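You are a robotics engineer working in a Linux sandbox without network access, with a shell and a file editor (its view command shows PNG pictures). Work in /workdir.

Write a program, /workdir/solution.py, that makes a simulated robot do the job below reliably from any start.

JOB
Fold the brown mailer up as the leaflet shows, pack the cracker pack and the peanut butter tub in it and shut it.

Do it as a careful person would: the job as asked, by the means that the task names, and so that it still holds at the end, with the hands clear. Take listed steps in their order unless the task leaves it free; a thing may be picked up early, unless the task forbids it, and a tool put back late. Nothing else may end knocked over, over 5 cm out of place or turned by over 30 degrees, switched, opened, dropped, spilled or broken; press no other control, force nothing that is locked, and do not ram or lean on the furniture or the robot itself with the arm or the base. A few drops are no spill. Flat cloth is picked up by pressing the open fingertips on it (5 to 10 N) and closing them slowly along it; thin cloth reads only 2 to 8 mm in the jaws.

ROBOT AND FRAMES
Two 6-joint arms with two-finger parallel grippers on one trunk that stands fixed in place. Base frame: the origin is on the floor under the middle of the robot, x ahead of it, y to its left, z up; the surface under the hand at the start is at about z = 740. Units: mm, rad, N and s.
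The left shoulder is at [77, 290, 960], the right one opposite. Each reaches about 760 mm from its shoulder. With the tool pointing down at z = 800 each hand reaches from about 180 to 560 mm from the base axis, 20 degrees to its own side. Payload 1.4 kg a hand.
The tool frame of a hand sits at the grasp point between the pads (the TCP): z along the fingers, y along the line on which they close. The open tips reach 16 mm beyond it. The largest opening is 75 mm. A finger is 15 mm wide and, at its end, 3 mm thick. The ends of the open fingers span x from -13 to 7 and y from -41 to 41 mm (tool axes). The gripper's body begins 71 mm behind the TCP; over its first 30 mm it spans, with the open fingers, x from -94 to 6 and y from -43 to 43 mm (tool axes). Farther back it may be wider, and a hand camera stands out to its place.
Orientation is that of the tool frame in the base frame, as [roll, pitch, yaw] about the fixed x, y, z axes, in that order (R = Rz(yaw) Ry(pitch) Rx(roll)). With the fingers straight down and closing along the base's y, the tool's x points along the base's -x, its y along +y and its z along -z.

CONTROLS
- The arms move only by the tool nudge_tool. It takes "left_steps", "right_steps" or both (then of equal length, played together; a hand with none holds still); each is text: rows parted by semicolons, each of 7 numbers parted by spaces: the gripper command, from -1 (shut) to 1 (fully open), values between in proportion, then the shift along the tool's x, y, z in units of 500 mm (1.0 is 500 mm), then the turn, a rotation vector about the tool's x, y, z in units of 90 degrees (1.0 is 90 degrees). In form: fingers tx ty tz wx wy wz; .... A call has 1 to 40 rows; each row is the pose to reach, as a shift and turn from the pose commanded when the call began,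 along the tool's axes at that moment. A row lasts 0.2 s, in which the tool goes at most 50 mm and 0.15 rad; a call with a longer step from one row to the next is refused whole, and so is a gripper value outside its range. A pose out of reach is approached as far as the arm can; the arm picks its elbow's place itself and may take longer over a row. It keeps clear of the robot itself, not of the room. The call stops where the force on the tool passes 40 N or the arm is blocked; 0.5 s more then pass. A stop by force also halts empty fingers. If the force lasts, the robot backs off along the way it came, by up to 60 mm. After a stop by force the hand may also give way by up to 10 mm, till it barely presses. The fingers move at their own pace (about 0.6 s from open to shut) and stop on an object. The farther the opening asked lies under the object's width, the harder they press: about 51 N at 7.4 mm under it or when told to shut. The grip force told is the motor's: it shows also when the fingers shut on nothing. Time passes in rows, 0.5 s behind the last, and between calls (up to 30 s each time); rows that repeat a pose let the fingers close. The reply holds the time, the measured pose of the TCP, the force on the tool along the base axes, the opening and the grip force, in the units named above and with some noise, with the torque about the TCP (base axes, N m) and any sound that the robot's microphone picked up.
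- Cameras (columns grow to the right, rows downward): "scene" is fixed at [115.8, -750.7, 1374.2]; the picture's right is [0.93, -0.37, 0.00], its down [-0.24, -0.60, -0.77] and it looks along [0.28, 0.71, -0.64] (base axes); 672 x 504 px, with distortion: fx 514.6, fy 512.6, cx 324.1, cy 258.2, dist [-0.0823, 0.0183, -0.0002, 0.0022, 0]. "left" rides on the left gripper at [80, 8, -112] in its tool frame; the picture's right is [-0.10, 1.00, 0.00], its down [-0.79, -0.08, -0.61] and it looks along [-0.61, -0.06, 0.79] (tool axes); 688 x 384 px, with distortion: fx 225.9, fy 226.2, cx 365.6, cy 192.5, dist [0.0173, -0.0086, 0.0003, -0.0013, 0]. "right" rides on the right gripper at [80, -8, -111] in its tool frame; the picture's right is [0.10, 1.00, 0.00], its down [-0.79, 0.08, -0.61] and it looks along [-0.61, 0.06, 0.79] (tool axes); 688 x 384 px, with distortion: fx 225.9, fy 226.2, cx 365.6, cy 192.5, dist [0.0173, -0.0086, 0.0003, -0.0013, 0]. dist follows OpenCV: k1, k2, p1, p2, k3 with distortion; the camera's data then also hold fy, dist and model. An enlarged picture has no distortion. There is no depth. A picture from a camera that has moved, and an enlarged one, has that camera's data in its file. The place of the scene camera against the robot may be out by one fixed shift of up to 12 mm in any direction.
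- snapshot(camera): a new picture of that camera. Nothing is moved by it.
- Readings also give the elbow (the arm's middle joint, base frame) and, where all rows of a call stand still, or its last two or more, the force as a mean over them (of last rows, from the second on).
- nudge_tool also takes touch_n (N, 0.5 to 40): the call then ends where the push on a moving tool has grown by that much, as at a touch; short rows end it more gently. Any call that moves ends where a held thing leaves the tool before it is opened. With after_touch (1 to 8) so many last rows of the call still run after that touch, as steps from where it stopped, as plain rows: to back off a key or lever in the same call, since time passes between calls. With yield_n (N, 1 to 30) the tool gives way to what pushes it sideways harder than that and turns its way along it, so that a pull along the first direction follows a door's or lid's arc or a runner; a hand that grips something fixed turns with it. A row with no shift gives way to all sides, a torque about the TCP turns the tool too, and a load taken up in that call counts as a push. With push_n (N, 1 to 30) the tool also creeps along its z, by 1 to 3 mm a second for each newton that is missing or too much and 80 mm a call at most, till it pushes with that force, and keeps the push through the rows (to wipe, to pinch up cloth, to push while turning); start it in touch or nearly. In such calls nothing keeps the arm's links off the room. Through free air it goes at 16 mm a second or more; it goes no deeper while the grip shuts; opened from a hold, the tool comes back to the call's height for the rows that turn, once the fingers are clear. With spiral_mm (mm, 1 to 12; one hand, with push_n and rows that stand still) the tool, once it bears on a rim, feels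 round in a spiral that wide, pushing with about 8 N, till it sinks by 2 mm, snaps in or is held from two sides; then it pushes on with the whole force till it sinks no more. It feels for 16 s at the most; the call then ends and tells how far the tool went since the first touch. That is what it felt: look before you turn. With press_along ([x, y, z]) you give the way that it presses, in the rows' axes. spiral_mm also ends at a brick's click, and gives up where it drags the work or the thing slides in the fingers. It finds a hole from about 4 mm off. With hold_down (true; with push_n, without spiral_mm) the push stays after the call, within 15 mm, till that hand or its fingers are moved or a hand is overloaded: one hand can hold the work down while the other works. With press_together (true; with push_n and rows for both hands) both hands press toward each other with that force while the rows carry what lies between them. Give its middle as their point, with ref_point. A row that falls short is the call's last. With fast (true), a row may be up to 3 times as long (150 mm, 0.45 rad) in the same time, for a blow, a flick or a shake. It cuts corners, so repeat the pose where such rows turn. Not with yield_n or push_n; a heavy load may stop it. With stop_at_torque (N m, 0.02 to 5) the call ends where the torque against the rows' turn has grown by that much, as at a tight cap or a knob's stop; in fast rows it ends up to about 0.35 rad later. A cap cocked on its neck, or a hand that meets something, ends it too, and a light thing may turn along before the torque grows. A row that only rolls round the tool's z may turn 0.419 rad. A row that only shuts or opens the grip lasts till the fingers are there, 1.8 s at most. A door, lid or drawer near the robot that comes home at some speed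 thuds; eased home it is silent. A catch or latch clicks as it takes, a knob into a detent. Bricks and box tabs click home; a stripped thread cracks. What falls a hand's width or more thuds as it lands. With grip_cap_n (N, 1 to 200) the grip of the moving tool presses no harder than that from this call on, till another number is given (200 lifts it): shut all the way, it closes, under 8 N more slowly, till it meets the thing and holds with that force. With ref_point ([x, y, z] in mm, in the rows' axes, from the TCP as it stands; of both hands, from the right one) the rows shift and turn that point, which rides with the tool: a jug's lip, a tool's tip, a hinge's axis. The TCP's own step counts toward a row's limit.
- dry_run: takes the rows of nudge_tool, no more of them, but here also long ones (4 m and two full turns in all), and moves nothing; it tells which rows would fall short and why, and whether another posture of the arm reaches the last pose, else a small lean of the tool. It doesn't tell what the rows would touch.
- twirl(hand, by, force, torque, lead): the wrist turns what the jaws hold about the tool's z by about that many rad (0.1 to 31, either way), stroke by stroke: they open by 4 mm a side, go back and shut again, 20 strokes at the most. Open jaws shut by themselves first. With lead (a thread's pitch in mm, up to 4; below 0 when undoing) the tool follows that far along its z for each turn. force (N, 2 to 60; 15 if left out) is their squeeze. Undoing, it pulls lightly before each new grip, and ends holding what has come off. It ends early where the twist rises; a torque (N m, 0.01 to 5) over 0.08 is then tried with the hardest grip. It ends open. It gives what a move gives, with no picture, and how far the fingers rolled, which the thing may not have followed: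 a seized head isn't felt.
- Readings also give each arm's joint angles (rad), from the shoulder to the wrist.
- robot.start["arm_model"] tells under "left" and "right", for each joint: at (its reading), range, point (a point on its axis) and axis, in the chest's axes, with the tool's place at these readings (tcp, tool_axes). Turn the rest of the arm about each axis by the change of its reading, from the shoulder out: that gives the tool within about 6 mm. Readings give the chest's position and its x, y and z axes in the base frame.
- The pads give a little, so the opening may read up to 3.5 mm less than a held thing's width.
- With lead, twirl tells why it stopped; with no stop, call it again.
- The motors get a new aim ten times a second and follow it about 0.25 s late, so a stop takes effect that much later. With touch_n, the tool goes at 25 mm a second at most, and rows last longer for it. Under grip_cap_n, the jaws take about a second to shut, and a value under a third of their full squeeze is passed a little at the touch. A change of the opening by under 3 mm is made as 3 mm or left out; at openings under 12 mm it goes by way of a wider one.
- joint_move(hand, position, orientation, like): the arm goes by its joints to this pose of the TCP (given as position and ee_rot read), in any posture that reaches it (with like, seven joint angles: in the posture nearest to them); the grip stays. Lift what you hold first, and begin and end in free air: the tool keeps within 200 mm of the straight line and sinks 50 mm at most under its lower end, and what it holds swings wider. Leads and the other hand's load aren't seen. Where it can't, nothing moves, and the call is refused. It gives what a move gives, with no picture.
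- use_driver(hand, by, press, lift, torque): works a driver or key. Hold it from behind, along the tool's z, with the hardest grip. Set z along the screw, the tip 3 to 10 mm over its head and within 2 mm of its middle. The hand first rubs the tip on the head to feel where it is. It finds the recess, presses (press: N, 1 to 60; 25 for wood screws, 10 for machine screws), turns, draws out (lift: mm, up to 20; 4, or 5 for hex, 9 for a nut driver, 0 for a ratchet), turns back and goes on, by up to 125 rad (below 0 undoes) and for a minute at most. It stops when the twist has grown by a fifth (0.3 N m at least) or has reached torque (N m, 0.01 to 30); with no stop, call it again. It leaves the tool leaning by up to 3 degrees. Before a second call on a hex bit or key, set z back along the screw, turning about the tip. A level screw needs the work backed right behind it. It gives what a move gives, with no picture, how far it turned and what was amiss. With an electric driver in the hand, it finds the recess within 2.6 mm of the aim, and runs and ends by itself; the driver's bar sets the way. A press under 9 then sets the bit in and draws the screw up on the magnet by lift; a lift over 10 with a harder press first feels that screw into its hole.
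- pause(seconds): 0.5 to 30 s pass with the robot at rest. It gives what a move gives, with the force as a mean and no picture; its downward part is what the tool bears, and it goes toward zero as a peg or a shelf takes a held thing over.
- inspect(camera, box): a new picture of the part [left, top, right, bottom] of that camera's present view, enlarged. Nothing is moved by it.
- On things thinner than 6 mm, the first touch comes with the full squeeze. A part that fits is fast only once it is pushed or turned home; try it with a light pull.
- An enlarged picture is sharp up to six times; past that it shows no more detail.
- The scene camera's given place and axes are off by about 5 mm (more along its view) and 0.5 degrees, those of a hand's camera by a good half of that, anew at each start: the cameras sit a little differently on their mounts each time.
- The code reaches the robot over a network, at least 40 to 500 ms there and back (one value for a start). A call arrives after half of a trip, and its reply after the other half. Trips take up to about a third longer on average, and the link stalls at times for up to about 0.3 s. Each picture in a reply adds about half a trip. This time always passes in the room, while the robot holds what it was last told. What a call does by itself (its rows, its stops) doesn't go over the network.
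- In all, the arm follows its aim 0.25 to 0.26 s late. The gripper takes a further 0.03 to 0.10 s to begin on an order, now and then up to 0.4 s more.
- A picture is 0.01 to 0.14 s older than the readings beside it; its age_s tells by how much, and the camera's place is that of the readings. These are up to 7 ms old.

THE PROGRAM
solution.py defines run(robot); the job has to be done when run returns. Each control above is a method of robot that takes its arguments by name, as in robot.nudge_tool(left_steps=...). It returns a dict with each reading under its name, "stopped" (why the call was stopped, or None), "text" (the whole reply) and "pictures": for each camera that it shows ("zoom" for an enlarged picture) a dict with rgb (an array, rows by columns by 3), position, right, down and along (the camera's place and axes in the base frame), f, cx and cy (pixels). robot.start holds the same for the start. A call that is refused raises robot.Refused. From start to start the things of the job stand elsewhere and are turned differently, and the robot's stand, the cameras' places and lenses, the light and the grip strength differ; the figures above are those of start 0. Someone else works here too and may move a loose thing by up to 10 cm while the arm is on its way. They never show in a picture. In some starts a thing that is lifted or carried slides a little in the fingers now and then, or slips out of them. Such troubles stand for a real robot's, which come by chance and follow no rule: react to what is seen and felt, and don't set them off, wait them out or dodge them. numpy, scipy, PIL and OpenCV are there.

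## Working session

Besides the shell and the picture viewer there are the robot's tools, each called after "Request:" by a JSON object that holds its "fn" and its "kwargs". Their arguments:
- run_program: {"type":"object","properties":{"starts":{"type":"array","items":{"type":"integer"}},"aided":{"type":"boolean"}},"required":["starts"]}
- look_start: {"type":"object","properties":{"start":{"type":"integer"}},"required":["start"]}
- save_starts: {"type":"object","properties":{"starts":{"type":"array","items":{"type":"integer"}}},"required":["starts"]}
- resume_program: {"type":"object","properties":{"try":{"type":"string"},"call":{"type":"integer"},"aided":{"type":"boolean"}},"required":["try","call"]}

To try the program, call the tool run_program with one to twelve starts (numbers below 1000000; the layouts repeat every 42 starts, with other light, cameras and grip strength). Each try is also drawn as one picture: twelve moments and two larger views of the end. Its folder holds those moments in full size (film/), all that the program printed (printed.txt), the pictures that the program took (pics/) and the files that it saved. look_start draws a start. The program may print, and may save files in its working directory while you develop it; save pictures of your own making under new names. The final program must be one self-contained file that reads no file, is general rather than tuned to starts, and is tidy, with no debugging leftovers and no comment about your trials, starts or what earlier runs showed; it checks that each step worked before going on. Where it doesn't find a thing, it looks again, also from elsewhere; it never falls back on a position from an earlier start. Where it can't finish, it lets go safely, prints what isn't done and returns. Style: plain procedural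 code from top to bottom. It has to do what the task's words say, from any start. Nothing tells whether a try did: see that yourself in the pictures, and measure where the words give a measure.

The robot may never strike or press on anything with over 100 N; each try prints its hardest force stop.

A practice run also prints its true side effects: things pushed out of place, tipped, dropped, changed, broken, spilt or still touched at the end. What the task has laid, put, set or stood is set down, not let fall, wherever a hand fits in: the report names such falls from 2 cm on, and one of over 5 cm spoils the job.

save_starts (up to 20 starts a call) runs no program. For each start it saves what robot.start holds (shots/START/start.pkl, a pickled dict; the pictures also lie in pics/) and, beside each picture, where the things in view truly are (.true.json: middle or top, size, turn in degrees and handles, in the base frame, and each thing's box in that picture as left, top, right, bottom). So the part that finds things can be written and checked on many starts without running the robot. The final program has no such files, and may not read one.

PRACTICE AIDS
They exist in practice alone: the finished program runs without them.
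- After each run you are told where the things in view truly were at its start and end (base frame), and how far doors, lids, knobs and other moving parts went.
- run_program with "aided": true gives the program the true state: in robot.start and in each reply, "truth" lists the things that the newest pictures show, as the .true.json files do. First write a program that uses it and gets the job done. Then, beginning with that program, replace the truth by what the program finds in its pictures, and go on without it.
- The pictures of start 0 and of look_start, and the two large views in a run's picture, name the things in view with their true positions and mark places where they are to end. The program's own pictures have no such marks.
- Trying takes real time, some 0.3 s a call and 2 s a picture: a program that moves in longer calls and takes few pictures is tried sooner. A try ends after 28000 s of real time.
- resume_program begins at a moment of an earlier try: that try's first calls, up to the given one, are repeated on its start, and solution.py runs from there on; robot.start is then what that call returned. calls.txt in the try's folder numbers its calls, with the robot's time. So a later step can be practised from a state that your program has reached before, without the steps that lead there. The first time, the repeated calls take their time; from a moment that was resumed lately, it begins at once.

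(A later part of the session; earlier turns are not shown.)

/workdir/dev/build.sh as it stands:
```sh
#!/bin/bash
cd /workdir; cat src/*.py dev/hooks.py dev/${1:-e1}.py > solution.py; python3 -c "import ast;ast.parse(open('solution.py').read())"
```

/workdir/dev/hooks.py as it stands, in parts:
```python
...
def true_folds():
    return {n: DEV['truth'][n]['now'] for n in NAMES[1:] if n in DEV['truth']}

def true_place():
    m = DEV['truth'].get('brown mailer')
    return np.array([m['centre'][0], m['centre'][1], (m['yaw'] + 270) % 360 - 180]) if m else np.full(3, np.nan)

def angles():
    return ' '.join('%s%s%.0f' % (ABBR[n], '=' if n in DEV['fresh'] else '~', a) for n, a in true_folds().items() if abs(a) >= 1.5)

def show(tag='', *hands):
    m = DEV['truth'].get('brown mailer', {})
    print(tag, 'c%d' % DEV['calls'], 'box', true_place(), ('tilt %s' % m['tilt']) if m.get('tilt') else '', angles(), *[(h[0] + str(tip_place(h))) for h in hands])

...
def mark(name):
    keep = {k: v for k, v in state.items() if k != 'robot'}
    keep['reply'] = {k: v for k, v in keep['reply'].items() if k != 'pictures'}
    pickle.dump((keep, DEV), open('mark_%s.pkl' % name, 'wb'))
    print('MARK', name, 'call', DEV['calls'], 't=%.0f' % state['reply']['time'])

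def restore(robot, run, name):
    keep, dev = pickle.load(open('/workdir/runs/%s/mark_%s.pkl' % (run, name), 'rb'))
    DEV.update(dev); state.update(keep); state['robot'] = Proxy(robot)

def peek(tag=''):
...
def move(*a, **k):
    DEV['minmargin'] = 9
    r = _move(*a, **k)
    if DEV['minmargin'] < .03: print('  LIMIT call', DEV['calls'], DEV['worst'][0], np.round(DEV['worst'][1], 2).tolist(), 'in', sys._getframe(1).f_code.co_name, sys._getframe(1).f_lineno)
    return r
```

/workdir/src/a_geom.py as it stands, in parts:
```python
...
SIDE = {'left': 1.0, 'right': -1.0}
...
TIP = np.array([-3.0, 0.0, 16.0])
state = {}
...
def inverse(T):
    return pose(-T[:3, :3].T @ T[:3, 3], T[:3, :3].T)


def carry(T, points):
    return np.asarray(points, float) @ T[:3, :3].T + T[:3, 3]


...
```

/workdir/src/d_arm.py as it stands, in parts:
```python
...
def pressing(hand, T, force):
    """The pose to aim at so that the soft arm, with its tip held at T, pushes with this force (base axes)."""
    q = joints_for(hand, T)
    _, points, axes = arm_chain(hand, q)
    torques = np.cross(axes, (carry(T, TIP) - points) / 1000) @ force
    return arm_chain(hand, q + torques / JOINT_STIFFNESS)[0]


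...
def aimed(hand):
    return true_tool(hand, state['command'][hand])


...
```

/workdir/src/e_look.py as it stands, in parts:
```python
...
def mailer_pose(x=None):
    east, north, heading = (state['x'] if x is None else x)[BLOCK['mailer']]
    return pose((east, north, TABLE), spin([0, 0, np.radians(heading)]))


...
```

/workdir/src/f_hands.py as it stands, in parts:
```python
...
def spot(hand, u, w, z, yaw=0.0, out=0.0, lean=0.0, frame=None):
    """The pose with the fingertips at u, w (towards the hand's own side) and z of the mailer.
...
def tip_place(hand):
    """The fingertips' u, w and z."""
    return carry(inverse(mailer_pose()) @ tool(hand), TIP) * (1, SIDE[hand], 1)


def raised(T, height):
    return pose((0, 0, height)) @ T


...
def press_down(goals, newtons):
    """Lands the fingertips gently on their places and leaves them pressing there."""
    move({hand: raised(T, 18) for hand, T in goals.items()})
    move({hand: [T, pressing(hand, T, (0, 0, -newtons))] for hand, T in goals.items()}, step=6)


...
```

Request:
{"fn": "resume_program", "kwargs": {"try": "014_start16", "call": 25, "aided": true}}

```text
start 16: the program ran to its end; ended at 136 s after 63 calls; force stops 1, the hardest at 40 N; side effects: taster is still touched; picture: runs/015_start16/film.png
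truly, at the start (base frame, mm): brown mailer middle [317.0, -63.0, 741.0], turned -121.0 degrees; cracker pack middle [428.0, -468.0, 749.0], turned 176.0 degrees; brown mailer inside top [321.0, -65.0, 743.0], turned -121.0 degrees; peanut butter tub middle [460.0, 274.0, 752.0], turned -111.0 degrees; brown mailer left front ear middle [302.0, 104.0, 741.0], turned to -0.0 degrees (shut 90.0, open 0.0); brown mailer left outer wall middle [392.0, 60.0, 741.0], turned to 0.0 degrees (shut 90.0, open 0.0); brown mailer left wall top middle [411.0, 92.0, 741.0], turned to 0.0 degrees (shut 90.0, open 0.0); brown mailer left inner wall middle [431.0, 124.0, 741.0], turned to 0.0 degrees (shut 90.0, open 0.0); brown mailer front wall middle [231.0, -10.0, 741.0], turned to 0.0 degrees (shut 90.0, open 0.0); brown mailer right outer wall middle [243.0, -185.0, 741.0], turned to 0.0 degrees (shut 90.0, open 0.0); brown mailer right back ear middle [333.0, -230.0, 741.0], turned to 0.0 degrees (shut 90.0, open 0.0); brown mailer left back ear middle [473.0, 1.0, 741.0], turned to 0.0 degrees (shut 90.0, open 0.0); brown mailer right wall top middle [223.0, -217.0, 741.0], turned to 0.0 degrees (shut 90.0, open 0.0); brown mailer right inner wall middle [204.0, -249.0, 741.0], turned to 0.0 degrees (shut 90.0, open 0.0); brown mailer right front ear middle [162.0, -126.0, 741.0], turned to -0.0 degrees (shut 90.0, open 0.0); brown mailer back wall middle [404.0, -115.0, 741.0], turned to -0.0 degrees (shut 90.0, open 0.0)
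truly, at the end (base frame, mm): brown mailer middle [343.0, 21.0, 741.0], turned -92.0 degrees; cracker pack middle [428.0, -468.0, 749.0], turned 176.0 degrees; brown mailer inside top [347.0, 21.0, 743.0], turned -92.0 degrees; peanut butter tub middle [460.0, 274.0, 752.0], turned -111.0 degrees; brown mailer front wall middle [243.0, 25.0, 742.0], turned to 0.0 degrees (shut 90.0, open 0.0); brown mailer right inner wall middle [336.0, -197.0, 742.0], turned to 0.0 degrees (shut 90.0, open 0.0); brown mailer right wall top middle [337.0, -160.0, 742.0], turned to -0.0 degrees (shut 90.0, open 0.0); brown mailer left front ear middle [248.0, 159.0, 742.0], turned to 0.0 degrees (shut 90.0, open 0.0); brown mailer left outer wall middle [348.0, 164.0, 742.0], turned to 0.0 degrees (shut 90.0, open 0.0); brown mailer right outer wall middle [339.0, -122.0, 742.0], turned to 0.0 degrees (shut 90.0, open 0.0); brown mailer right back ear middle [439.0, -117.0, 742.0], turned to 0.0 degrees (shut 90.0, open 0.0); brown mailer left wall top middle [350.0, 202.0, 742.0], turned to 0.3 degrees (shut 90.0, open 0.0); brown mailer back wall middle [445.0, 18.0, 741.0], turned to -0.0 degrees (shut 90.0, open 0.0); brown mailer left back ear middle [448.0, 153.0, 742.0], turned to 0.0 degrees (shut 90.0, open 0.0); brown mailer left inner wall middle [351.0, 239.0, 742.0], turned to -0.0 degrees (shut 90.0, open 0.0); brown mailer right front ear middle [239.0, -110.0, 742.0], turned to 0.0 degrees (shut 90.0, open 0.0)
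truly, parts that move: brown mailer left front ear turns from 90 (shut) to 0 (open) degrees: -0 at the start, -0 to -0 on the way, 0 at the end; brown mailer left outer wall turns from 90 (shut) to 0 (open) degrees: 0 at the start, 0 to 0 on the way, 0 at the end; brown mailer left wall top turns from 90 (shut) to 0 (open) degrees: 0 at the start, 0 to 0.3 on the way, 0.3 at the end; brown mailer left inner wall turns from 90 (shut) to 0 (open) degrees: 0 at the start, 0 to 0 on the way, -0 at the end; brown mailer front wall turns from 90 (shut) to 0 (open) degrees: 0 at the start, 0 to 0 on the way, 0 at the end; brown mailer right outer wall turns from 90 (shut) to 0 (open) degrees: 0 at the start, 0 to 0 on the way, 0 at the end; brown mailer right back ear turns from 90 (shut) to 0 (open) degrees: 0 at the start, 0 to 12.2 on the way, 0 at the end; brown mailer left back ear turns from 90 (shut) to 0 (open) degrees: 0 at the start, 0 to 0 on the way, 0 at the end
0 2 3 [ 95.4 180.1   0.3] [ 95.5 167.7   0.8] [ 96.5 166.1  11.8] rbe=10 [333. -42.  -7.]
0 2 6 [ 94.5 181.1   0.4] [ 98.1 164.    0.7] [106.1 157.1  14.8] rbe=12 [338. -39.  -4.]
0 4 6 [ 94.5 182.1   0.3] [ 95.8 159.6   0.4] [102.  154.2  13.6] rbe=11 [341. -38.  -3.]
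12 2 3 [ 95.7 181.    3.3] [ 97.7 164.6   4. ] [ 95.6 156.5  14.5]  [341. -38.  -3.]
12 2 6 [ 95.4 181.9   3.6] [ 99.6 144.1   5.7] [ 97.  141.5  19.5]  [341. -38.  -3.]
12 4 6 [ 95.6 183.3   3.1] [ 99.2 144.7   4.7] [ 97.6 140.8  19.5]  [341. -38.  -3.]
25 2 3 [ 95.1 181.8   3.8] [ 96.2 162.5   4.4] [ 93.6 158.4  17.3]  [341. -38.  -3.]
25 2 6 [ 95.7 182.7   4.1] [ 97.  148.7   7.8] [ 93.5 145.7  22.1]  [341. -38.  -3.]
  STOP call 71 stopped in row 6 (right hand): the force on the tool passed its limit at 40 N (the readings are from after the stop); the commanded pose is now the me
25 4 6 [ 95.1 184.1   3.5] [ 97.5 170.5   4.5] [ 91.5 145.4  19.2]  [341. -34.  -3.]
40 2 3 [ 91.1 179.9   4.3] [ 91.7 163.7   5.6] [ 92.  157.9  16.3]  [343. -19.  -3.]
40 2 6 [ 96.3 181.1   5.1] [ 91.8 154.3   6.4] [ 89.5 149.4  21.1]  [344.   4.  -3.]
40 4 6 [ 93.9 183.3   4.1] [ 93.3 156.9   5.6] [ 90.1 150.   20.7]  [343.  21.  -2.]
```

```bash
cd /workdir; cat > dev/e1.py <<'E'
def run(robot):
    restore(robot,'014_start16','flat')
    H=spot('left',-45,92,3,0,45)
    move({'left':raised(H,50),'right':spot('right',100,190,60,0,0)})
    press_down({'left':H},14)
    h='right'
    def P(w,z,out,inward=0,down=0,u=97):
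        return pressing(h,spot(h,u,w,z,0,out),mailer_pose()[:3,:3]@(0,-SIDE[h]*inward,-down))
    move({h:P(178,15,0)})
    move({h:[P(178,0,0,0,2),P(169,0,0,1.5,2),P(169,0,0,3,2)]},step=5); show('edge',h)
    move({h:[P(169,0,0,3,0),P(168,14,0,3),P(162,28,5,1.5)]},step=5); show('up',h)
    move({h:[P(150,38,10),P(138,42,15)]},step=8); show('up',h)
    move({h:[P(165,30,25),P(180,15,55,u=108)]},step=15); show('rel',h)
    move({h:[P(170,5,55,u=108),P(140,5,55,u=110),P(112,4,55,u=112)]},step=8); show('in',h)
    move({h:[P(104,5,55,u=112)]},step=8); show('in',h)
    def arc(a,w=88,r=47,out=55):
        a=np.radians(a); return spot(h,66.5+r*np.cos(a)+7*np.sin(a),w,1.5+r*np.sin(a)-4*np.cos(a),0,out)
    for a,b,w in ((12,20,100),(25,35,96),(40,55,90),(60,80,88),(85,100,88),(105,125,88)):
        move({'right':[arc(c,w) for c in np.linspace(a,b,2)]},step=8); show('arc %d'%b,'right')
    peek()
    mark('b125')
    move({'left':[H,spot('left',-50,110,15,0,45),spot('left',-50,230,60,0,45)]},step=15); show('free','right')
    for a,b in ((135,150),(160,175),(180,190)):
        move({'right':[arc(c) for c in np.linspace(a,b,3)]},step=8); show('arc %d'%b,'right')
    peek()
    move({'right':[arc(c) for c in (160,130,100,70)]+[spot(h,120,220,60,0,55)]},step=15); show('released','right')
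    peek()
    mark('back')
E
dev/build.sh
```

```text
(no output)
```

Request:
{"fn": "resume_program", "kwargs": {"try": "014_start16", "call": 25, "aided": true}}

```text
start 16: the program ran to its end; ended at 74 s after 25 calls; force stops 0; side effects: none; picture: runs/016_start16/film.png
truly, at the start (base frame, mm): brown mailer middle [317.0, -63.0, 741.0], turned -121.0 degrees; cracker pack middle [428.0, -468.0, 749.0], turned 176.0 degrees; brown mailer inside top [321.0, -65.0, 743.0], turned -121.0 degrees; peanut butter tub middle [460.0, 274.0, 752.0], turned -111.0 degrees; brown mailer left front ear middle [302.0, 104.0, 741.0], turned to -0.0 degrees (shut 90.0, open 0.0); brown mailer left outer wall middle [392.0, 60.0, 741.0], turned to 0.0 degrees (shut 90.0, open 0.0); brown mailer left wall top middle [411.0, 92.0, 741.0], turned to 0.0 degrees (shut 90.0, open 0.0); brown mailer left inner wall middle [431.0, 124.0, 741.0], turned to 0.0 degrees (shut 90.0, open 0.0); brown mailer front wall middle [231.0, -10.0, 741.0], turned to 0.0 degrees (shut 90.0, open 0.0); brown mailer right outer wall middle [243.0, -185.0, 741.0], turned to 0.0 degrees (shut 90.0, open 0.0); brown mailer right back ear middle [333.0, -230.0, 741.0], turned to 0.0 degrees (shut 90.0, open 0.0); brown mailer left back ear middle [473.0, 1.0, 741.0], turned to 0.0 degrees (shut 90.0, open 0.0); brown mailer right wall top middle [223.0, -217.0, 741.0], turned to 0.0 degrees (shut 90.0, open 0.0); brown mailer right inner wall middle [204.0, -249.0, 741.0], turned to 0.0 degrees (shut 90.0, open 0.0); brown mailer right front ear middle [162.0, -126.0, 741.0], turned to -0.0 degrees (shut 90.0, open 0.0); brown mailer back wall middle [404.0,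 -115.0, 741.0], turned to -0.0 degrees (shut 90.0, open 0.0)
truly, at the end (base frame, mm): brown mailer middle [334.0, -40.0, 741.0], turned -96.0 degrees; cracker pack middle [428.0, -468.0, 749.0], turned 176.0 degrees; brown mailer inside top [338.0, -40.0, 743.0], turned -96.0 degrees; peanut butter tub middle [460.0, 274.0, 752.0], turned -111.0 degrees; brown mailer left inner wall middle [356.0, 177.0, 742.0], turned to -0.0 degrees (shut 90.0, open 0.0); brown mailer left wall top middle [352.0, 140.0, 742.0], turned to 0.3 degrees (shut 90.0, open 0.0); brown mailer right back ear middle [420.0, -184.0, 742.0], turned to 0.0 degrees (shut 90.0, open 0.0); brown mailer left outer wall middle [349.0, 102.0, 742.0], turned to 0.0 degrees (shut 90.0, open 0.0); brown mailer right inner wall middle [313.0, -257.0, 742.0], turned to 0.0 degrees (shut 90.0, open 0.0); brown mailer left front ear middle [249.0, 104.0, 742.0], turned to 0.0 degrees (shut 90.0, open 0.0); brown mailer right wall top middle [317.0, -220.0, 742.0], turned to 0.1 degrees (shut 90.0, open 0.0); brown mailer right outer wall middle [320.0, -182.0, 742.0], turned to 0.0 degrees (shut 90.0, open 0.0); brown mailer right lid wing middle [523.0, -182.0, 742.0], turned to 0.0 degrees (shut 90.0, open 0.0); brown mailer left back ear middle [447.0, 84.0, 742.0], turned to 0.0 degrees (shut 90.0, open 0.0); brown mailer right front ear middle [222.0, -165.0, 742.0], turned to 0.0 degrees (shut 90.0, open 0.0); brown mailer back wall middle [435.0, -50.0, 741.0], turned to -0.0 degrees (shut 90.0, open 0.0)
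truly, parts that move: brown mailer left front ear turns from 90 (shut) to 0 (open) degrees: -0 at the start, -0 to -0 on the way, 0 at the end; brown mailer left outer wall turns from 90 (shut) to 0 (open) degrees: 0 at the start, 0 to 0 on the way, 0 at the end; brown mailer left wall top turns from 90 (shut) to 0 (open) degrees: 0 at the start, 0 to 0.3 on the way, 0.3 at the end; brown mailer left inner wall turns from 90 (shut) to 0 (open) degrees: 0 at the start, 0 to 0 on the way, -0 at the end; brown mailer front wall turns from 90 (shut) to 0 (open) degrees: 0 at the start, 0 to 0 on the way, 0 at the end; brown mailer right outer wall turns from 90 (shut) to 0 (open) degrees: 0 at the start, 0 to 0 on the way, 0 at the end; brown mailer right back ear turns from 90 (shut) to 0 (open) degrees: 0 at the start, 0 to 0.1 on the way, 0 at the end; brown mailer left back ear turns from 90 (shut) to 0 (open) degrees: 0 at the start, 0 to 0 on the way, 0 at the end
edge c30 box [332. -42.  -7.]   r[ 96.4 167.4   0.5]
up c31 box [333. -42.  -7.]   r[ 98.1 154.1  26. ]
up c32 box [333. -42.  -7.]   r[ 96.8 137.8  40.1]
rel c33 box [333. -42.  -7.]   r[107.9 180.5  14.8]
in c34 box [334. -40.  -6.]   r[116.  112.6   6.5]
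in c35 box [334. -40.  -6.]   r[115.1 106.6   6.4]
arc 20 c36 box [334. -40.  -6.]   r[112.5  99.5  11.6]
arc 35 c37 box [334. -40.  -6.]   r[110.1  96.3  24.6]
arc 55 c38 box [334. -40.  -6.]   r[99.6 90.  37. ]
arc 80 c39 box [334. -40.  -6.]   r[82.4 88.5 46.3]
arc 100 c40 box [334. -40.  -6.]   r[65.  88.2 49.1]
arc 125 c41 box [334. -40.  -6.]   r[45.  88.3 41.8]
PEEK  c43 box [334. -40.  -6.]  
MARK b125 call 43 t=62
free c44 box [334. -40.  -6.]   r[44.6 88.3 41.3]
arc 150 c45 box [334. -40.  -6.]   r[30.5 88.1 31.5]
arc 175 c46 box [334. -40.  -6.]   r[21.3 88.4 11.6]
arc 190 c47 box [334. -40.  -6.]   r[20.2 85.9  6. ]
PEEK  c48 box [334. -40.  -6.]  
released c49 box [334. -40.  -6.]   r[119.9 219.9  62.8]
PEEK  c50 box [334. -40.  -6.]  
MARK back call 50 t=74
```

```bash
cd /workdir; cat > dev/e1.py <<'E'
def run(robot):
    restore(robot,'014_start16','flat')
    H=spot('left',45,92,3,0,45)
    move({'left':raised(H,50),'right':spot('right',100,190,60,0,12)})
    press_down({'left':H},16)
    h='right'
    def P(w,z,out,inward,down,u=95):
        return pressing(h,spot(h,u,w,z,0,out),mailer_pose()[:3,:3]@(0,-SIDE[h]*inward,-down))
    for out in (0,10,20,30):
      for down,side in ((1.5,3),(1.5,4.5),(2,6)):
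        move({h:spot(h,95,178,15,0,out)})
        move({h:[P(178,0,out,0,down)]},step=6); a=tip_place(h)
        move({h:[P(169,0,out,side,down)]+[P(169,0,out,side,.5)]*2},step=5); b=tip_place(h)
        move({h:[P(169,0,out,side,0),P(168,16,out,side,0)]},step=3); c=tip_place(h)
        print(out,down,side,a,b,c,angles(),true_place())
        move({h:[P(169,6,out,0,0),spot(h,95,185,15,0,out)]},step=10)
E
dev/build.sh
```

```text
(no output)
```

Request:
{"fn": "resume_program", "kwargs": {"try": "014_start16", "call": 25, "aided": true}}

```text
start 16: the program ran to its end; ended at 139 s after 63 calls; force stops 0; side effects: taster is still touched; picture: runs/017_start16/film.png
truly, at the start (base frame, mm): brown mailer middle [317.0, -63.0, 741.0], turned -121.0 degrees; cracker pack middle [428.0, -468.0, 749.0], turned 176.0 degrees; brown mailer inside top [321.0, -65.0, 743.0], turned -121.0 degrees; peanut butter tub middle [460.0, 274.0, 752.0], turned -111.0 degrees; brown mailer left front ear middle [302.0, 104.0, 741.0], turned to -0.0 degrees (shut 90.0, open 0.0); brown mailer left outer wall middle [392.0, 60.0, 741.0], turned to 0.0 degrees (shut 90.0, open 0.0); brown mailer left wall top middle [411.0, 92.0, 741.0], turned to 0.0 degrees (shut 90.0, open 0.0); brown mailer left inner wall middle [431.0, 124.0, 741.0], turned to 0.0 degrees (shut 90.0, open 0.0); brown mailer front wall middle [231.0, -10.0, 741.0], turned to 0.0 degrees (shut 90.0, open 0.0); brown mailer right outer wall middle [243.0, -185.0, 741.0], turned to 0.0 degrees (shut 90.0, open 0.0); brown mailer right back ear middle [333.0, -230.0, 741.0], turned to 0.0 degrees (shut 90.0, open 0.0); brown mailer left back ear middle [473.0, 1.0, 741.0], turned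 to 0.0 degrees (shut 90.0, open 0.0); brown mailer right wall top middle [223.0, -217.0, 741.0], turned to 0.0 degrees (shut 90.0, open 0.0); brown mailer right inner wall middle [204.0, -249.0, 741.0], turned to 0.0 degrees (shut 90.0, open 0.0); brown mailer right front ear middle [162.0, -126.0, 741.0], turned to -0.0 degrees (shut 90.0, open 0.0); brown mailer back wall middle [404.0, -115.0, 741.0], turned to -0.0 degrees (shut 90.0, open 0.0)
truly, at the end (base frame, mm): brown mailer middle [333.0, -42.0, 741.0], turned -97.0 degrees; cracker pack middle [428.0, -468.0, 749.0], turned 176.0 degrees; brown mailer inside top [337.0, -42.0, 743.0], turned -97.0 degrees; brown mailer left outer wall middle [350.0, 100.0, 741.0], turned to 0.0 degrees (shut 90.0, open 0.0); brown mailer right back ear middle [416.0, -188.0, 742.0], turned to -0.0 degrees (shut 90.0, open 0.0); brown mailer left back ear middle [448.0, 80.0, 742.0], turned to 0.0 degrees (shut 90.0, open 0.0); brown mailer left wall top middle [355.0, 138.0, 742.0], turned to 0.3 degrees (shut 90.0, open 0.0); brown mailer right wall top middle [311.0, -221.0, 742.0], turned to 0.1 degrees (shut 90.0, open 0.0); brown mailer right inner wall middle [307.0, -258.0, 742.0], turned to -0.0 degrees (shut 90.0, open 0.0); brown mailer right outer wall middle [316.0, -183.0, 742.0], turned to -0.0 degrees (shut 90.0, open 0.0); brown mailer back wall middle [433.0, -54.0, 741.0], turned to 0.0 degrees (shut 90.0, open 0.0); brown mailer left inner wall middle [359.0, 175.0, 742.0], turned to -0.0 degrees (shut 90.0, open 0.0); brown mailer right lid wing middle [518.0, -188.0, 742.0], turned to 0.0 degrees (shut 90.0, open 0.0); brown mailer left front ear middle [250.0, 105.0, 742.0], turned to 0.0 degrees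 (shut 90.0, open 0.0); brown mailer left lid wing middle [548.0, 56.0, 742.0], turned to 0.0 degrees (shut 90.0, open 0.0); brown mailer front wall middle [233.0, -29.0, 742.0], turned to 0.0 degrees (shut 90.0, open 0.0)
truly, parts that move: brown mailer left front ear turns from 90 (shut) to 0 (open) degrees: -0 at the start, -0 to -0 on the way, 0 at the end; brown mailer left outer wall turns from 90 (shut) to 0 (open) degrees: 0 at the start, 0 to 0 on the way, 0 at the end; brown mailer left wall top turns from 90 (shut) to 0 (open) degrees: 0 at the start, 0 to 0.3 on the way, 0.3 at the end; brown mailer left inner wall turns from 90 (shut) to 0 (open) degrees: 0 at the start, 0 to 0 on the way, -0 at the end; brown mailer front wall turns from 90 (shut) to 0 (open) degrees: 0 at the start, 0 to 0 on the way, 0 at the end; brown mailer right outer wall turns from 90 (shut) to 0 (open) degrees: 0 at the start, 0 to 0 on the way, -0 at the end; brown mailer right back ear turns from 90 (shut) to 0 (open) degrees: 0 at the start, 0 to 11.6 on the way, -0 at the end; brown mailer left back ear turns from 90 (shut) to 0 (open) degrees: 0 at the start, 0 to 0 on the way, 0 at the end
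0 1.5 3 [ 94.8 178.1   0.3] [ 95.4 167.5   1.3] [ 95.5 166.2  12.2] rbe=10 [332. -42.  -7.]
0 1.5 4.5 [ 95.2 178.6   0.4] [ 96.1 166.6   0.7] [ 96.3 165.3  12.9] rbe=11 [332. -42.  -7.]
0 2 6 [ 95.  179.9   0.3] [ 95.3 166.3   1.1] [ 95.2 164.6  13. ] rbe=11 [333. -42.  -7.]
10 1.5 3 [ 95.3 179.6   0.9] [ 94.7 166.5   1.5] [ 97.1 158.2  14.9]  [333. -42.  -7.]
10 1.5 4.5 [ 94.9 178.8   0.8] [ 95.9 165.8   1.5] [ 96.  165.1  13.1] rbe=11 [333. -42.  -7.]
10 2 6 [ 95.  180.6   0.7] [ 95.2 165.4   1.9] [ 95.6 163.8  14.3] rbe=12 [333. -42.  -7.]
20 1.5 3 [ 92.6 179.5   1.3] [ 94.8 166.2   1.8] [ 93.8 157.3  15.9]  [333. -42.  -7.]
20 1.5 4.5 [ 95.1 179.4   1.5] [ 94.  165.7   2.4] [ 94.3 153.6  17.6]  [333. -42.  -7.]
20 2 6 [ 93.8 179.7   1.2] [ 95.3 165.    1.8] [ 95.3 148.7  19.9]  [333. -42.  -7.]
30 1.5 3 [ 94.3 179.3   1.6] [ 95.3 165.9   2.5] [ 92.5 159.   16.6]  [333. -42.  -7.]
30 1.5 4.5 [ 95.8 179.9   1.9] [ 96.  164.1   4.2] [ 93.3 154.8  18.9]  [333. -42.  -7.]
30 2 6 [ 94.  181.    1.3] [ 94.7 165.    2.4] [ 92.8 149.1  20.9]  [333. -42.  -7.]
```

```bash
cd /workdir
cat > dev/e1.py <<'E'
def run(robot):
    restore(robot,'014_start16','flat')
    H=spot('left',45,92,3,0,45)
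    move({'left':raised(H,50),'right':spot('right',100,190,60,0,0)})
    press_down({'left':H},16)
    h='right'
    def P(w,z,out,inward=0,down=0,u=95):
        return pressing(h,spot(h,u,w,z,0,out),mailer_pose()[:3,:3]@(0,-SIDE[h]*inward,-down))
    move({h:P(178,15,0)})
    move({h:[P(178,0,0,0,1.5),P(169,0,0,4,1.5)]+[P(169,0,0,4,.5)]*2},step=5); show('edge',h)
    move({h:[P(169,0,0,4,0),P(168,14,0,4)]},step=3); show('up',h)
    move({h:[P(162,28,0,3),P(152,38,0,1),P(138,42,0)]},step=6); show('up',h)
    H2=spot('left',-45,92,3,0,45)
    move({h:[P(165,30,25),P(180,15,55,u=108)],'left':[raised(H,15),raised(H2,15)]},step=15); show('rel',h)
    press_down({'left':H2},14)
    mark('ear')
    move({h:[P(170,5,55,u=108),P(140,5,55,u=110),P(112,4,55,u=112)]},step=8); show('in',h)
    move({h:[P(104,5,55,u=112)]},step=8); show('in',h)
    def arc(a,w=88,r=47,out=55):
        a=np.radians(a); return spot(h,66.5+r*np.cos(a)+7*np.sin(a),w,1.5+r*np.sin(a)-4*np.cos(a),0,out)
    for a,b,w in ((12,20,100),(25,35,96),(40,55,90),(60,80,88),(85,100,88),(105,125,88)):
        move({'right':[arc(c,w) for c in np.linspace(a,b,2)]},step=8); show('arc %d'%b,'right')
    peek()
    mark('b125')
    move({'left':[H2,spot('left',-50,110,15,0,45),spot('left',-50,230,60,0,45)]},step=15); show('free','right')
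    for a,b in ((135,150),(160,175),(180,190)):
        move({'right':[arc(c) for c in np.linspace(a,b,3)]},step=8); show('arc %d'%b,'right')
    peek()
    move({'right':[arc(c) for c in (160,130,100,70)]+[spot(h,120,220,60,0,55)]},step=15); show('released','right')
    peek()
    mark('back')
E
dev/build.sh
```

```text
(no output)
```

Request:
{"fn": "resume_program", "kwargs": {"try": "014_start16", "call": 25, "aided": true}}

```text
start 16: the program ran to its end; ended at 80 s after 27 calls; force stops 0; side effects: none; picture: runs/018_start16/film.png
truly, at the start (base frame, mm): brown mailer middle [317.0, -63.0, 741.0], turned -121.0 degrees; cracker pack middle [428.0, -468.0, 749.0], turned 176.0 degrees; brown mailer inside top [321.0, -65.0, 743.0], turned -121.0 degrees; peanut butter tub middle [460.0, 274.0, 752.0], turned -111.0 degrees; brown mailer left front ear middle [302.0, 104.0, 741.0], turned to -0.0 degrees (shut 90.0, open 0.0); brown mailer left outer wall middle [392.0, 60.0, 741.0], turned to 0.0 degrees (shut 90.0, open 0.0); brown mailer left wall top middle [411.0, 92.0, 741.0], turned to 0.0 degrees (shut 90.0, open 0.0); brown mailer left inner wall middle [431.0, 124.0, 741.0], turned to 0.0 degrees (shut 90.0, open 0.0); brown mailer front wall middle [231.0, -10.0, 741.0], turned to 0.0 degrees (shut 90.0, open 0.0); brown mailer right outer wall middle [243.0, -185.0, 741.0], turned to 0.0 degrees (shut 90.0, open 0.0); brown mailer right back ear middle [333.0, -230.0, 741.0], turned to 0.0 degrees (shut 90.0, open 0.0); brown mailer left back ear middle [473.0, 1.0, 741.0], turned to 0.0 degrees (shut 90.0, open 0.0); brown mailer right wall top middle [223.0, -217.0, 741.0], turned to 0.0 degrees (shut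 90.0, open 0.0); brown mailer right inner wall middle [204.0, -249.0, 741.0], turned to 0.0 degrees (shut 90.0, open 0.0); brown mailer right front ear middle [162.0, -126.0, 741.0], turned to -0.0 degrees (shut 90.0, open 0.0); brown mailer back wall middle [404.0, -115.0, 741.0], turned to -0.0 degrees (shut 90.0, open 0.0)
truly, at the end (base frame, mm): brown mailer middle [333.0, -40.0, 741.0], turned -96.0 degrees; cracker pack middle [428.0, -468.0, 749.0], turned 176.0 degrees; brown mailer inside top [337.0, -40.0, 743.0], turned -96.0 degrees; peanut butter tub middle [460.0, 274.0, 752.0], turned -111.0 degrees; brown mailer left inner wall middle [355.0, 178.0, 742.0], turned to -0.0 degrees (shut 90.0, open 0.0); brown mailer left wall top middle [351.0, 140.0, 742.0], turned to 0.3 degrees (shut 90.0, open 0.0); brown mailer right back ear middle [420.0, -184.0, 742.0], turned to 0.0 degrees (shut 90.0, open 0.0); brown mailer left outer wall middle [347.0, 103.0, 742.0], turned to 0.0 degrees (shut 90.0, open 0.0); brown mailer right inner wall middle [312.0, -257.0, 742.0], turned to 0.0 degrees (shut 90.0, open 0.0); brown mailer left front ear middle [247.0, 105.0, 742.0], turned to 0.0 degrees (shut 90.0, open 0.0); brown mailer right wall top middle [316.0, -220.0, 742.0], turned to 0.1 degrees (shut 90.0, open 0.0); brown mailer right outer wall middle [320.0, -182.0, 742.0], turned to 0.0 degrees (shut 90.0, open 0.0); brown mailer right lid wing middle [522.0, -182.0, 742.0], turned to 0.0 degrees (shut 90.0, open 0.0); brown mailer left back ear middle [446.0, 85.0, 742.0], turned to 0.0 degrees (shut 90.0, open 0.0); brown mailer right front ear middle [221.0, -164.0, 742.0], turned to 0.0 degrees (shut 90.0, open 0.0); brown mailer back wall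 middle [434.0, -49.0, 742.0], turned to 0.0 degrees (shut 90.0, open 0.0)
truly, parts that move: brown mailer left front ear turns from 90 (shut) to 0 (open) degrees: -0 at the start, -0 to -0 on the way, 0 at the end; brown mailer left outer wall turns from 90 (shut) to 0 (open) degrees: 0 at the start, 0 to 0 on the way, 0 at the end; brown mailer left wall top turns from 90 (shut) to 0 (open) degrees: 0 at the start, 0 to 0.3 on the way, 0.3 at the end; brown mailer left inner wall turns from 90 (shut) to 0 (open) degrees: 0 at the start, 0 to 0 on the way, -0 at the end; brown mailer front wall turns from 90 (shut) to 0 (open) degrees: 0 at the start, 0 to 0 on the way, 0 at the end; brown mailer right outer wall turns from 90 (shut) to 0 (open) degrees: 0 at the start, 0 to 0 on the way, 0 at the end; brown mailer right back ear turns from 90 (shut) to 0 (open) degrees: 0 at the start, 0 to 8.8 on the way, 0 at the end; brown mailer left back ear turns from 90 (shut) to 0 (open) degrees: 0 at the start, 0 to 0 on the way, 0 at the end
edge c30 box [332. -42.  -7.]   r[ 94.6 167.    1. ]
up c31 box [332. -42.  -7.]  rbe=9 r[ 94.6 166.2  10.4]
up c32 box [332. -42.  -7.]   r[ 94.  139.2  41.4]
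rel c33 box [332. -41.  -7.]   r[107.7 179.8  14.5]
MARK ear call 35 t=57
in c36 box [334. -40.  -6.]   r[114.4 113.1   6.1]
in c37 box [334. -40.  -6.]   r[113.8 106.1   6.5]
arc 20 c38 box [334. -40.  -6.]   r[112.2 100.9  11.7]
arc 35 c39 box [334. -40.  -6.]   r[108.8  97.1  24.7]
arc 55 c40 box [334. -40.  -6.]   r[99.4 91.  36.4]
arc 80 c41 box [334. -40.  -6.]   r[81.2 88.2 46.6]
arc 100 c42 box [334. -40.  -6.]   r[65.2 88.4 48.5]
arc 125 c43 box [334. -40.  -6.]   r[45.1 88.9 42. ]
PEEK  c45 box [334. -40.  -6.]  
MARK b125 call 45 t=68
free c46 box [333. -40.  -6.]   r[44.9 88.8 41.9]
arc 150 c47 box [333. -40.  -6.]   r[30.8 88.4 30.7]
arc 175 c48 box [333. -40.  -6.]   r[22.4 89.  12.3]
arc 190 c49 box [333. -40.  -6.]   r[21.3 86.6  6.1]
PEEK  c50 box [333. -40.  -6.]  
released c51 box [333. -40.  -6.]   r[119.7 218.6  61.4]
PEEK  c52 box [333. -40.  -6.]  
MARK back call 52 t=79
```

```bash
cd /workdir; cat > dev/e1.py <<'E'
def run(robot):
    restore(robot,'014_start16','flat')
    H=spot('left',55,92,3,0,45)
    move({'left':raised(H,50),'right':spot('right',100,190,60,0,12)})
    press_down({'left':H},20)
    h='right'
    def P(w,z,out,inward,down,u=92):
        return pressing(h,spot(h,u,w,z,0,out),mailer_pose()[:3,:3]@(0,-SIDE[h]*inward,-down))
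    def rel():
        t=tip_place(h); a=true_folds()['right back ear']
        return 'w%.1f z%.1f a%.1f off %.1f |'%(t[1],t[2],a,t[2]-61.5*np.sin(np.radians(a)))
    for out,down,side,grip in ((0,2,3,0),(0,2,5,0),(0,4,5,0),(0,4,8,0),(-6,3,5,0),(6,3,5,0),(0,3,5,20),(8,3,5,20),(-6,3,5,20)):
        e=167+grip/2
        move({h:spot(h,92,e+10,15,0,out)},grip=grip)
        move({h:[P(e+10,0,out,0,down),P(e,0,out,side+.5*down,down)]},step=6); a=rel()
        move({h:[P(e,0,out,side,0),P(e-1,15,out,side,0)]},step=6); b=rel()
        state['reply']=state['robot'].pause(seconds=2); c=rel()
        print(out,down,side,grip,a,b,c,true_place())
        move({h:[P(e,6,out,0,0),spot(h,92,e+18,15,0,out)]},step=10)
E
dev/build.sh
```

```text
(no output)
```

Request:
{"fn": "resume_program", "kwargs": {"try": "014_start16", "call": 25, "aided": true}}

```text
start 16: the program ran to its end; ended at 132 s after 48 calls; force stops 0; side effects: taster is still touched; picture: runs/019_start16/film.png
truly, at the start (base frame, mm): brown mailer middle [317.0, -63.0, 741.0], turned -121.0 degrees; cracker pack middle [428.0, -468.0, 749.0], turned 176.0 degrees; brown mailer inside top [321.0, -65.0, 743.0], turned -121.0 degrees; peanut butter tub middle [460.0, 274.0, 752.0], turned -111.0 degrees; brown mailer left front ear middle [302.0, 104.0, 741.0], turned to -0.0 degrees (shut 90.0, open 0.0); brown mailer left outer wall middle [392.0, 60.0, 741.0], turned to 0.0 degrees (shut 90.0, open 0.0); brown mailer left wall top middle [411.0, 92.0, 741.0], turned to 0.0 degrees (shut 90.0, open 0.0); brown mailer left inner wall middle [431.0, 124.0, 741.0], turned to 0.0 degrees (shut 90.0, open 0.0); brown mailer front wall middle [231.0, -10.0, 741.0], turned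 to 0.0 degrees (shut 90.0, open 0.0); brown mailer right outer wall middle [243.0, -185.0, 741.0], turned to 0.0 degrees (shut 90.0, open 0.0); brown mailer right back ear middle [333.0, -230.0, 741.0], turned to 0.0 degrees (shut 90.0, open 0.0); brown mailer left back ear middle [473.0, 1.0, 741.0], turned to 0.0 degrees (shut 90.0, open 0.0); brown mailer right wall top middle [223.0, -217.0, 741.0], turned to 0.0 degrees (shut 90.0, open 0.0); brown mailer right inner wall middle [204.0, -249.0, 741.0], turned to 0.0 degrees (shut 90.0, open 0.0); brown mailer right front ear middle [162.0, -126.0, 741.0], turned to -0.0 degrees (shut 90.0, open 0.0); brown mailer back wall middle [404.0, -115.0, 741.0], turned to -0.0 degrees (shut 90.0, open 0.0)
truly, at the end (base frame, mm): brown mailer middle [333.0, -41.0, 741.0], turned -97.0 degrees; cracker pack middle [428.0, -468.0, 749.0], turned 176.0 degrees; brown mailer inside top [337.0, -42.0, 743.0], turned -97.0 degrees; peanut butter tub middle [460.0, 274.0, 752.0], turned -111.0 degrees; brown mailer left back ear middle [448.0, 81.0, 742.0], turned to 0.0 degrees (shut 90.0, open 0.0); brown mailer right back ear middle [416.0, -187.0, 742.0], turned to -0.0 degrees (shut 90.0, open 0.0); brown mailer left outer wall middle [350.0, 101.0, 742.0], turned to 0.0 degrees (shut 90.0, open 0.0); brown mailer right wall top middle [312.0, -221.0, 742.0], turned to 0.1 degrees (shut 90.0, open 0.0); brown mailer right inner wall middle [307.0, -258.0, 742.0], turned to -0.0 degrees (shut 90.0, open 0.0); brown mailer left wall top middle [355.0, 138.0, 742.0], turned to 0.3 degrees (shut 90.0, open 0.0); brown mailer right outer wall middle [316.0, -183.0, 742.0], turned to -0.0 degrees (shut 90.0, open 0.0);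 brown mailer back wall middle [434.0, -53.0, 741.0], turned to 0.0 degrees (shut 90.0, open 0.0); brown mailer left inner wall middle [359.0, 175.0, 742.0], turned to -0.0 degrees (shut 90.0, open 0.0); brown mailer right lid wing middle [519.0, -187.0, 742.0], turned to 0.0 degrees (shut 90.0, open 0.0); brown mailer left lid wing middle [548.0, 57.0, 742.0], turned to 0.0 degrees (shut 90.0, open 0.0); brown mailer left front ear middle [250.0, 105.0, 742.0], turned to 0.0 degrees (shut 90.0, open 0.0)
truly, parts that move: brown mailer left front ear turns from 90 (shut) to 0 (open) degrees: -0 at the start, -0 to -0 on the way, 0 at the end; brown mailer left outer wall turns from 90 (shut) to 0 (open) degrees: 0 at the start, 0 to 0 on the way, 0 at the end; brown mailer left wall top turns from 90 (shut) to 0 (open) degrees: 0 at the start, 0 to 0.3 on the way, 0.3 at the end; brown mailer left inner wall turns from 90 (shut) to 0 (open) degrees: 0 at the start, 0 to 0 on the way, -0 at the end; brown mailer front wall turns from 90 (shut) to 0 (open) degrees: 0 at the start, 0 to 0 on the way, 0 at the end; brown mailer right outer wall turns from 90 (shut) to 0 (open) degrees: 0 at the start, 0 to 0 on the way, -0 at the end; brown mailer right back ear turns from 90 (shut) to 0 (open) degrees: 0 at the start, 0 to 11.5 on the way, -0 at the end; brown mailer left back ear turns from 90 (shut) to 0 (open) degrees: 0 at the start, 0 to 0 on the way, 0 at the end
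0 2 3 0 w166.7 z0.4 a-0.0 off 0.4 | w166.0 z11.4 a9.4 off 1.4 | w165.9 z11.4 a9.5 off 1.3 | [332. -42.  -7.]
0 2 5 0 w165.9 z0.7 a-0.0 off 0.7 | w165.2 z12.1 a10.0 off 1.4 | w165.2 z12.1 a10.1 off 1.3 | [332. -42.  -7.]
0 4 5 0 w165.4 z0.5 a-0.0 off 0.5 | w165.0 z12.1 a10.2 off 1.2 | w165.0 z12.2 a10.3 off 1.2 | [333. -42.  -7.]
0 4 8 0 w164.5 z0.5 a0.0 off 0.5 | w163.7 z12.7 a10.8 off 1.2 | w163.3 z13.4 a11.5 off 1.1 | [333. -42.  -7.]
-6 3 5 0 w165.2 z0.7 a-0.0 off 0.7 | w164.8 z11.7 a9.7 off 1.3 | w164.8 z11.5 a9.8 off 1.0 | [333. -41.  -7.]
6 3 5 0 w164.7 z1.1 a0.0 off 1.1 | w164.2 z11.9 a9.6 off 1.7 | w164.2 z11.8 a9.7 off 1.5 | [333. -41.  -7.]
0 3 5 20 w175.6 z0.7 a-0.0 off 0.7 | w175.1 z12.1 a9.7 off 1.8 | w175.1 z12.1 a9.8 off 1.6 | [333. -41.  -7.]
8 3 5 20 w154.0 z3.8 a0.0 off 3.8 | w153.9 z17.5 a1.1 off 16.3 | w153.9 z17.4 a1.1 off 16.2 | [333. -41.  -7.]
-6 3 5 20 w175.8 z1.5 a1.1 off 0.3 | w175.6 z11.5 a9.8 off 1.0 | w175.6 z11.5 a9.9 off 0.9 | [333. -41.  -7.]
```

```bash
cd /workdir; python3 - <<'E'
s='''def run(robot):
    restore(robot,'014_start16','flat')
    H=spot('left',50,92,3,0,45)
    move({'left':raised(H,50),'right':spot('right',100,190,60,0,0)})
    press_down({'left':H},18)
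    h='right'
    def P(w,z,out,inward=0,down=0,u=93):
        return pressing(h,spot(h,u,w,z,0,out),mailer_pose()[:3,:3]@(0,-SIDE[h]*inward,-down))
    move({h:P(178,15,0)})
    move({h:[P(178,0,0,0,3),P(168,0,0,6.5,3)]},step=6); show('edge',h)
    E=lambda a,f=5: P(106.5+61.5*np.cos(np.radians(a)),61.5*np.sin(np.radians(a)),0,f*np.cos(np.radians(a)),f*np.sin(np.radians(a)))
    move({h:[E(a) for a in (0,10,20,30)]},step=6); show('up',h)
    move({h:[E(a) for a in (40,50)]},step=6); show('up',h)
    H2=spot('left',-45,92,3,0,45)
    move({h:[E(50,0),P(175,50,0),P(185,15,55,u=108)],'left':[H,raised(H,15),raised(H2,15)]},step=15); show('rel',h)
    press_down({'left':H2},14)
    mark('ear')
    move({h:[P(170,4,55,u=108),P(140,4,55,u=110),P(112,4,55,u=112)]},step=8); show('in',h)
    move({h:[P(104,5,55,u=112)]},step=8); show('in',h)
    def arc(a,w=88,r=47,out=55):
        a=np.radians(a); return spot(h,66.5+r*np.cos(a)+7*np.sin(a),w,1.5+r*np.sin(a)-4*np.cos(a),0,out)
    for a,b,w in ((12,20,100),(25,35,96),(40,55,90),(60,80,88),(85,100,88),(105,125,88)):
        move({'right':[arc(c,w) for c in np.linspace(a,b,2)]},step=8); show('arc %d'%b,'right')
    peek()
    mark('b125')
    move({'left':[H2,spot('left',-50,110,15,0,45),spot('left',-50,230,60,0,45)]},step=15); show('free','right')
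    for a,b in ((135,150),(160,175),(180,190)):
        move({'right':[arc(c) for c in np.linspace(a,b,3)]},step=8); show('arc %d'%b,'right')
    peek()
    move({'right':[arc(c) for c in (160,130,100,70)]+[spot(h,120,220,60,0,55)]},step=15); show('released','right')
    peek()
    mark('back')
'''
open('/workdir/dev/e1.py','w').write(s)
E
dev/build.sh
```

```text
(no output)
```

Request:
{"fn": "resume_program", "kwargs": {"try": "014_start16", "call": 25, "aided": true}}

```text
start 16: the program ran to its end; ended at 81 s after 27 calls; force stops 0; side effects: none; picture: runs/020_start16/film.png
truly, at the start (base frame, mm): brown mailer middle [317.0, -63.0, 741.0], turned -121.0 degrees; cracker pack middle [428.0, -468.0, 749.0], turned 176.0 degrees; brown mailer inside top [321.0, -65.0, 743.0], turned -121.0 degrees; peanut butter tub middle [460.0, 274.0, 752.0], turned -111.0 degrees; brown mailer left front ear middle [302.0, 104.0, 741.0], turned to -0.0 degrees (shut 90.0, open 0.0); brown mailer left outer wall middle [392.0, 60.0, 741.0], turned to 0.0 degrees (shut 90.0, open 0.0); brown mailer left wall top middle [411.0, 92.0, 741.0], turned to 0.0 degrees (shut 90.0, open 0.0); brown mailer left inner wall middle [431.0, 124.0, 741.0], turned to 0.0 degrees (shut 90.0, open 0.0); brown mailer front wall middle [231.0, -10.0, 741.0], turned to 0.0 degrees (shut 90.0, open 0.0); brown mailer right outer wall middle [243.0, -185.0, 741.0], turned to 0.0 degrees (shut 90.0, open 0.0); brown mailer right back ear middle [333.0, -230.0, 741.0], turned to 0.0 degrees (shut 90.0, open 0.0); brown mailer left back ear middle [473.0, 1.0, 741.0], turned to 0.0 degrees (shut 90.0, open 0.0); brown mailer right wall top middle [223.0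, -217.0, 741.0], turned to 0.0 degrees (shut 90.0, open 0.0); brown mailer right inner wall middle [204.0, -249.0, 741.0], turned to 0.0 degrees (shut 90.0, open 0.0); brown mailer right front ear middle [162.0, -126.0, 741.0], turned to -0.0 degrees (shut 90.0, open 0.0); brown mailer back wall middle [404.0, -115.0, 741.0], turned to -0.0 degrees (shut 90.0, open 0.0)
truly, at the end (base frame, mm): brown mailer middle [334.0, 25.0, 742.0], turned -94.0 degrees; cracker pack middle [428.0, -468.0, 749.0], turned 176.0 degrees; brown mailer inside top [338.0, 25.0, 743.0], turned -94.0 degrees; peanut butter tub middle [460.0, 274.0, 752.0], turned -111.0 degrees; brown mailer left wall top middle [347.0, 205.0, 742.0], turned to 1.0 degrees (shut 90.0, open 0.0); brown mailer left outer wall middle [344.0, 168.0, 742.0], turned to 0.4 degrees (shut 90.0, open 0.0); brown mailer left inner wall middle [350.0, 242.0, 744.0], turned to 0.9 degrees (shut 90.0, open 0.0); brown mailer left front ear middle [244.0, 167.0, 742.0], turned to 1.2 degrees (shut 90.0, open 0.0); brown mailer right inner wall middle [318.0, -193.0, 742.0], turned to -0.2 degrees (shut 90.0, open 0.0); brown mailer left back ear middle [443.0, 152.0, 742.0], turned to 1.2 degrees (shut 90.0, open 0.0); brown mailer right wall top middle [320.0, -155.0, 742.0], turned to -0.0 degrees (shut 90.0, open 0.0); brown mailer right back ear middle [424.0, -114.0, 754.0], turned to 25.3 degrees (shut 90.0, open 0.0); brown mailer front wall middle [233.0, 32.0, 742.0], turned to 0.7 degrees (shut 90.0, open 0.0); brown mailer right outer wall middle [323.0, -118.0, 742.0], turned to 0.2 degrees (shut 90.0, open 0.0); brown mailer right lid wing middle [526.0, -113.0, 742.0], turned to 0.1 degrees (shut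 90.0, open 0.0); brown mailer back wall middle [435.0, 17.0, 742.0], turned to -0.3 degrees (shut 90.0, open 0.0)
truly, parts that move: brown mailer left front ear turns from 90 (shut) to 0 (open) degrees: -0 at the start, -0 to 8.9 on the way, 1.2 at the end; brown mailer left outer wall turns from 90 (shut) to 0 (open) degrees: 0 at the start, 0 to 9.4 on the way, 0.4 at the end; brown mailer left wall top turns from 90 (shut) to 0 (open) degrees: 0 at the start, 0 to 1.1 on the way, 1 at the end; brown mailer left inner wall turns from 90 (shut) to 0 (open) degrees: 0 at the start, 0 to 0.9 on the way, 0.9 at the end; brown mailer front wall turns from 90 (shut) to 0 (open) degrees: 0 at the start, 0 to 0.7 on the way, 0.7 at the end; brown mailer right outer wall turns from 90 (shut) to 0 (open) degrees: 0 at the start, -0.8 to 0.3 on the way, 0.2 at the end; brown mailer right back ear turns from 90 (shut) to 0 (open) degrees: 0 at the start, 0 to 52.2 on the way, 25.3 at the end; brown mailer left back ear turns from 90 (shut) to 0 (open) degrees: 0 at the start, 0 to 8.4 on the way, 1.2 at the end
edge c30 box [332. -42.  -7.]   r[ 90.4 166.    0.6]
up c31 box [332. -42.  -7.]  rbe=21 r[ 90.9 162.3  23.7]
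up c32 box [333. -42.  -7.]  rbe=38 r[ 90.9 153.3  39.8]
rel c33 box [333. -42.  -7.]  rbe=14 r[107.7 185.7  15.5]
MARK ear call 35 t=58
in c36 box [333. -42.  -7.]  rbe=41 r[116.  120.5   5. ]
in c37 box [334. -41.  -6.]  rbe=52 r[113.9 106.7   5.2]
arc 20 c38 box [334. -41.  -6.] tilt 1 rbe=52 r[114.6 105.7   7.5]
arc 35 c39 box [334. -41.  -6.] tilt 3 lfe=3 lbe=2 lo=3 rbe=51 r[113.8 104.8  16.4]
arc 55 c40 box [335. -40.  -6.] tilt 5 B=2 lfe=5 lbe=5 lo=6 rbe=50 r[109.  103.   26.3]
arc 80 c41 box [335. -40.  -6.] tilt 8 B=2 lfe=8 lbe=8 lo=8 rbe=47 r[ 92.8 101.1  34.7]
arc 100 c42 box [334. -40.  -6.] tilt 9 B=2 lfe=9 lbe=8 lo=9 rbe=46 r[ 81.3 100.5  37.8]
arc 125 c43 box [331. -40.  -7.] tilt 8 B=2 lfe=8 lbe=7 lo=8 rbe=48 r[ 74.4 103.1  33.1]
PEEK  c45 box [331. -40.  -7.] tilt 8 B=2 lfe=8 lbe=7 lo=8 rbe=48
MARK b125 call 45 t=69
free c46 box [318.   5.  -8.] tilt 3 lfe=2 lo=2 rbe=39 r[54.9 93.3 38.1]
arc 150 c47 box [307.  19. -11.]  rbe=36 r[32.9 92.3 25.4]
arc 175 c48 box [306.  24. -12.]  rbe=26 r[23.2 91.6  8.2]
arc 190 c49 box [306.  24. -12.]  rbe=26 r[21.6 85.6  5.9]
PEEK  c50 box [306.  24. -12.]  rbe=26
released c51 box [334.  25.  -4.]  rbe=25 r[119.4 218.6  61.6]
PEEK  c52 box [334.  25.  -4.]  rbe=25
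MARK back call 52 t=81
```

```bash
cd /workdir; python3 - <<'E'
s='''def run(robot):
    restore(robot,'020_start16','ear')
    h='right'
    H2=spot('left',-45,92,3,0,45)
    H=spot('left',0,0,3,80,10,22)
    move({'left':[H2,raised(H2,30),raised(H,30)]})
    press_down({'left':H},18); show('hold','left')
    def P(w,z,out,inward=0,down=0,u=93):
        return pressing(h,spot(h,u,w,z,0,out),mailer_pose()[:3,:3]@(0,-SIDE[h]*inward,-down))
    move({h:[P(170,4,55,u=108),P(140,4,55,u=110),P(112,4,55,u=112)]},step=8); show('in',h)
    move({h:[P(104,5,55,u=112)]},step=8); show('in',h)
    def arc(a,w=88,r=47,out=55):
        a=np.radians(a); return spot(h,66.5+r*np.cos(a)+7*np.sin(a),w,1.5+r*np.sin(a)-4*np.cos(a),0,out)
    def lag(): return carry(inverse(mailer_pose())@aimed(h),TIP)*(1,-1,1)-tip_place(h)
    for a,b,w in ((12,20,100),(25,35,96),(40,55,90),(60,80,88),(85,100,88),(105,115,88)):
        move({'right':[arc(c,w) for c in np.linspace(a,b,2)]},step=8); show('arc %d %s'%(b,lag()),'right')
    peek()
    mark('b125')
    move({'right':[arc(c) for c in (100,80,60,40)]+[P(200,40,55,u=120)]},step=15); show('released','right')
    peek()
    mark('back')
'''
open('/workdir/dev/e1.py','w').write(s)
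E
dev/build.sh
```

```text
(no output)
```

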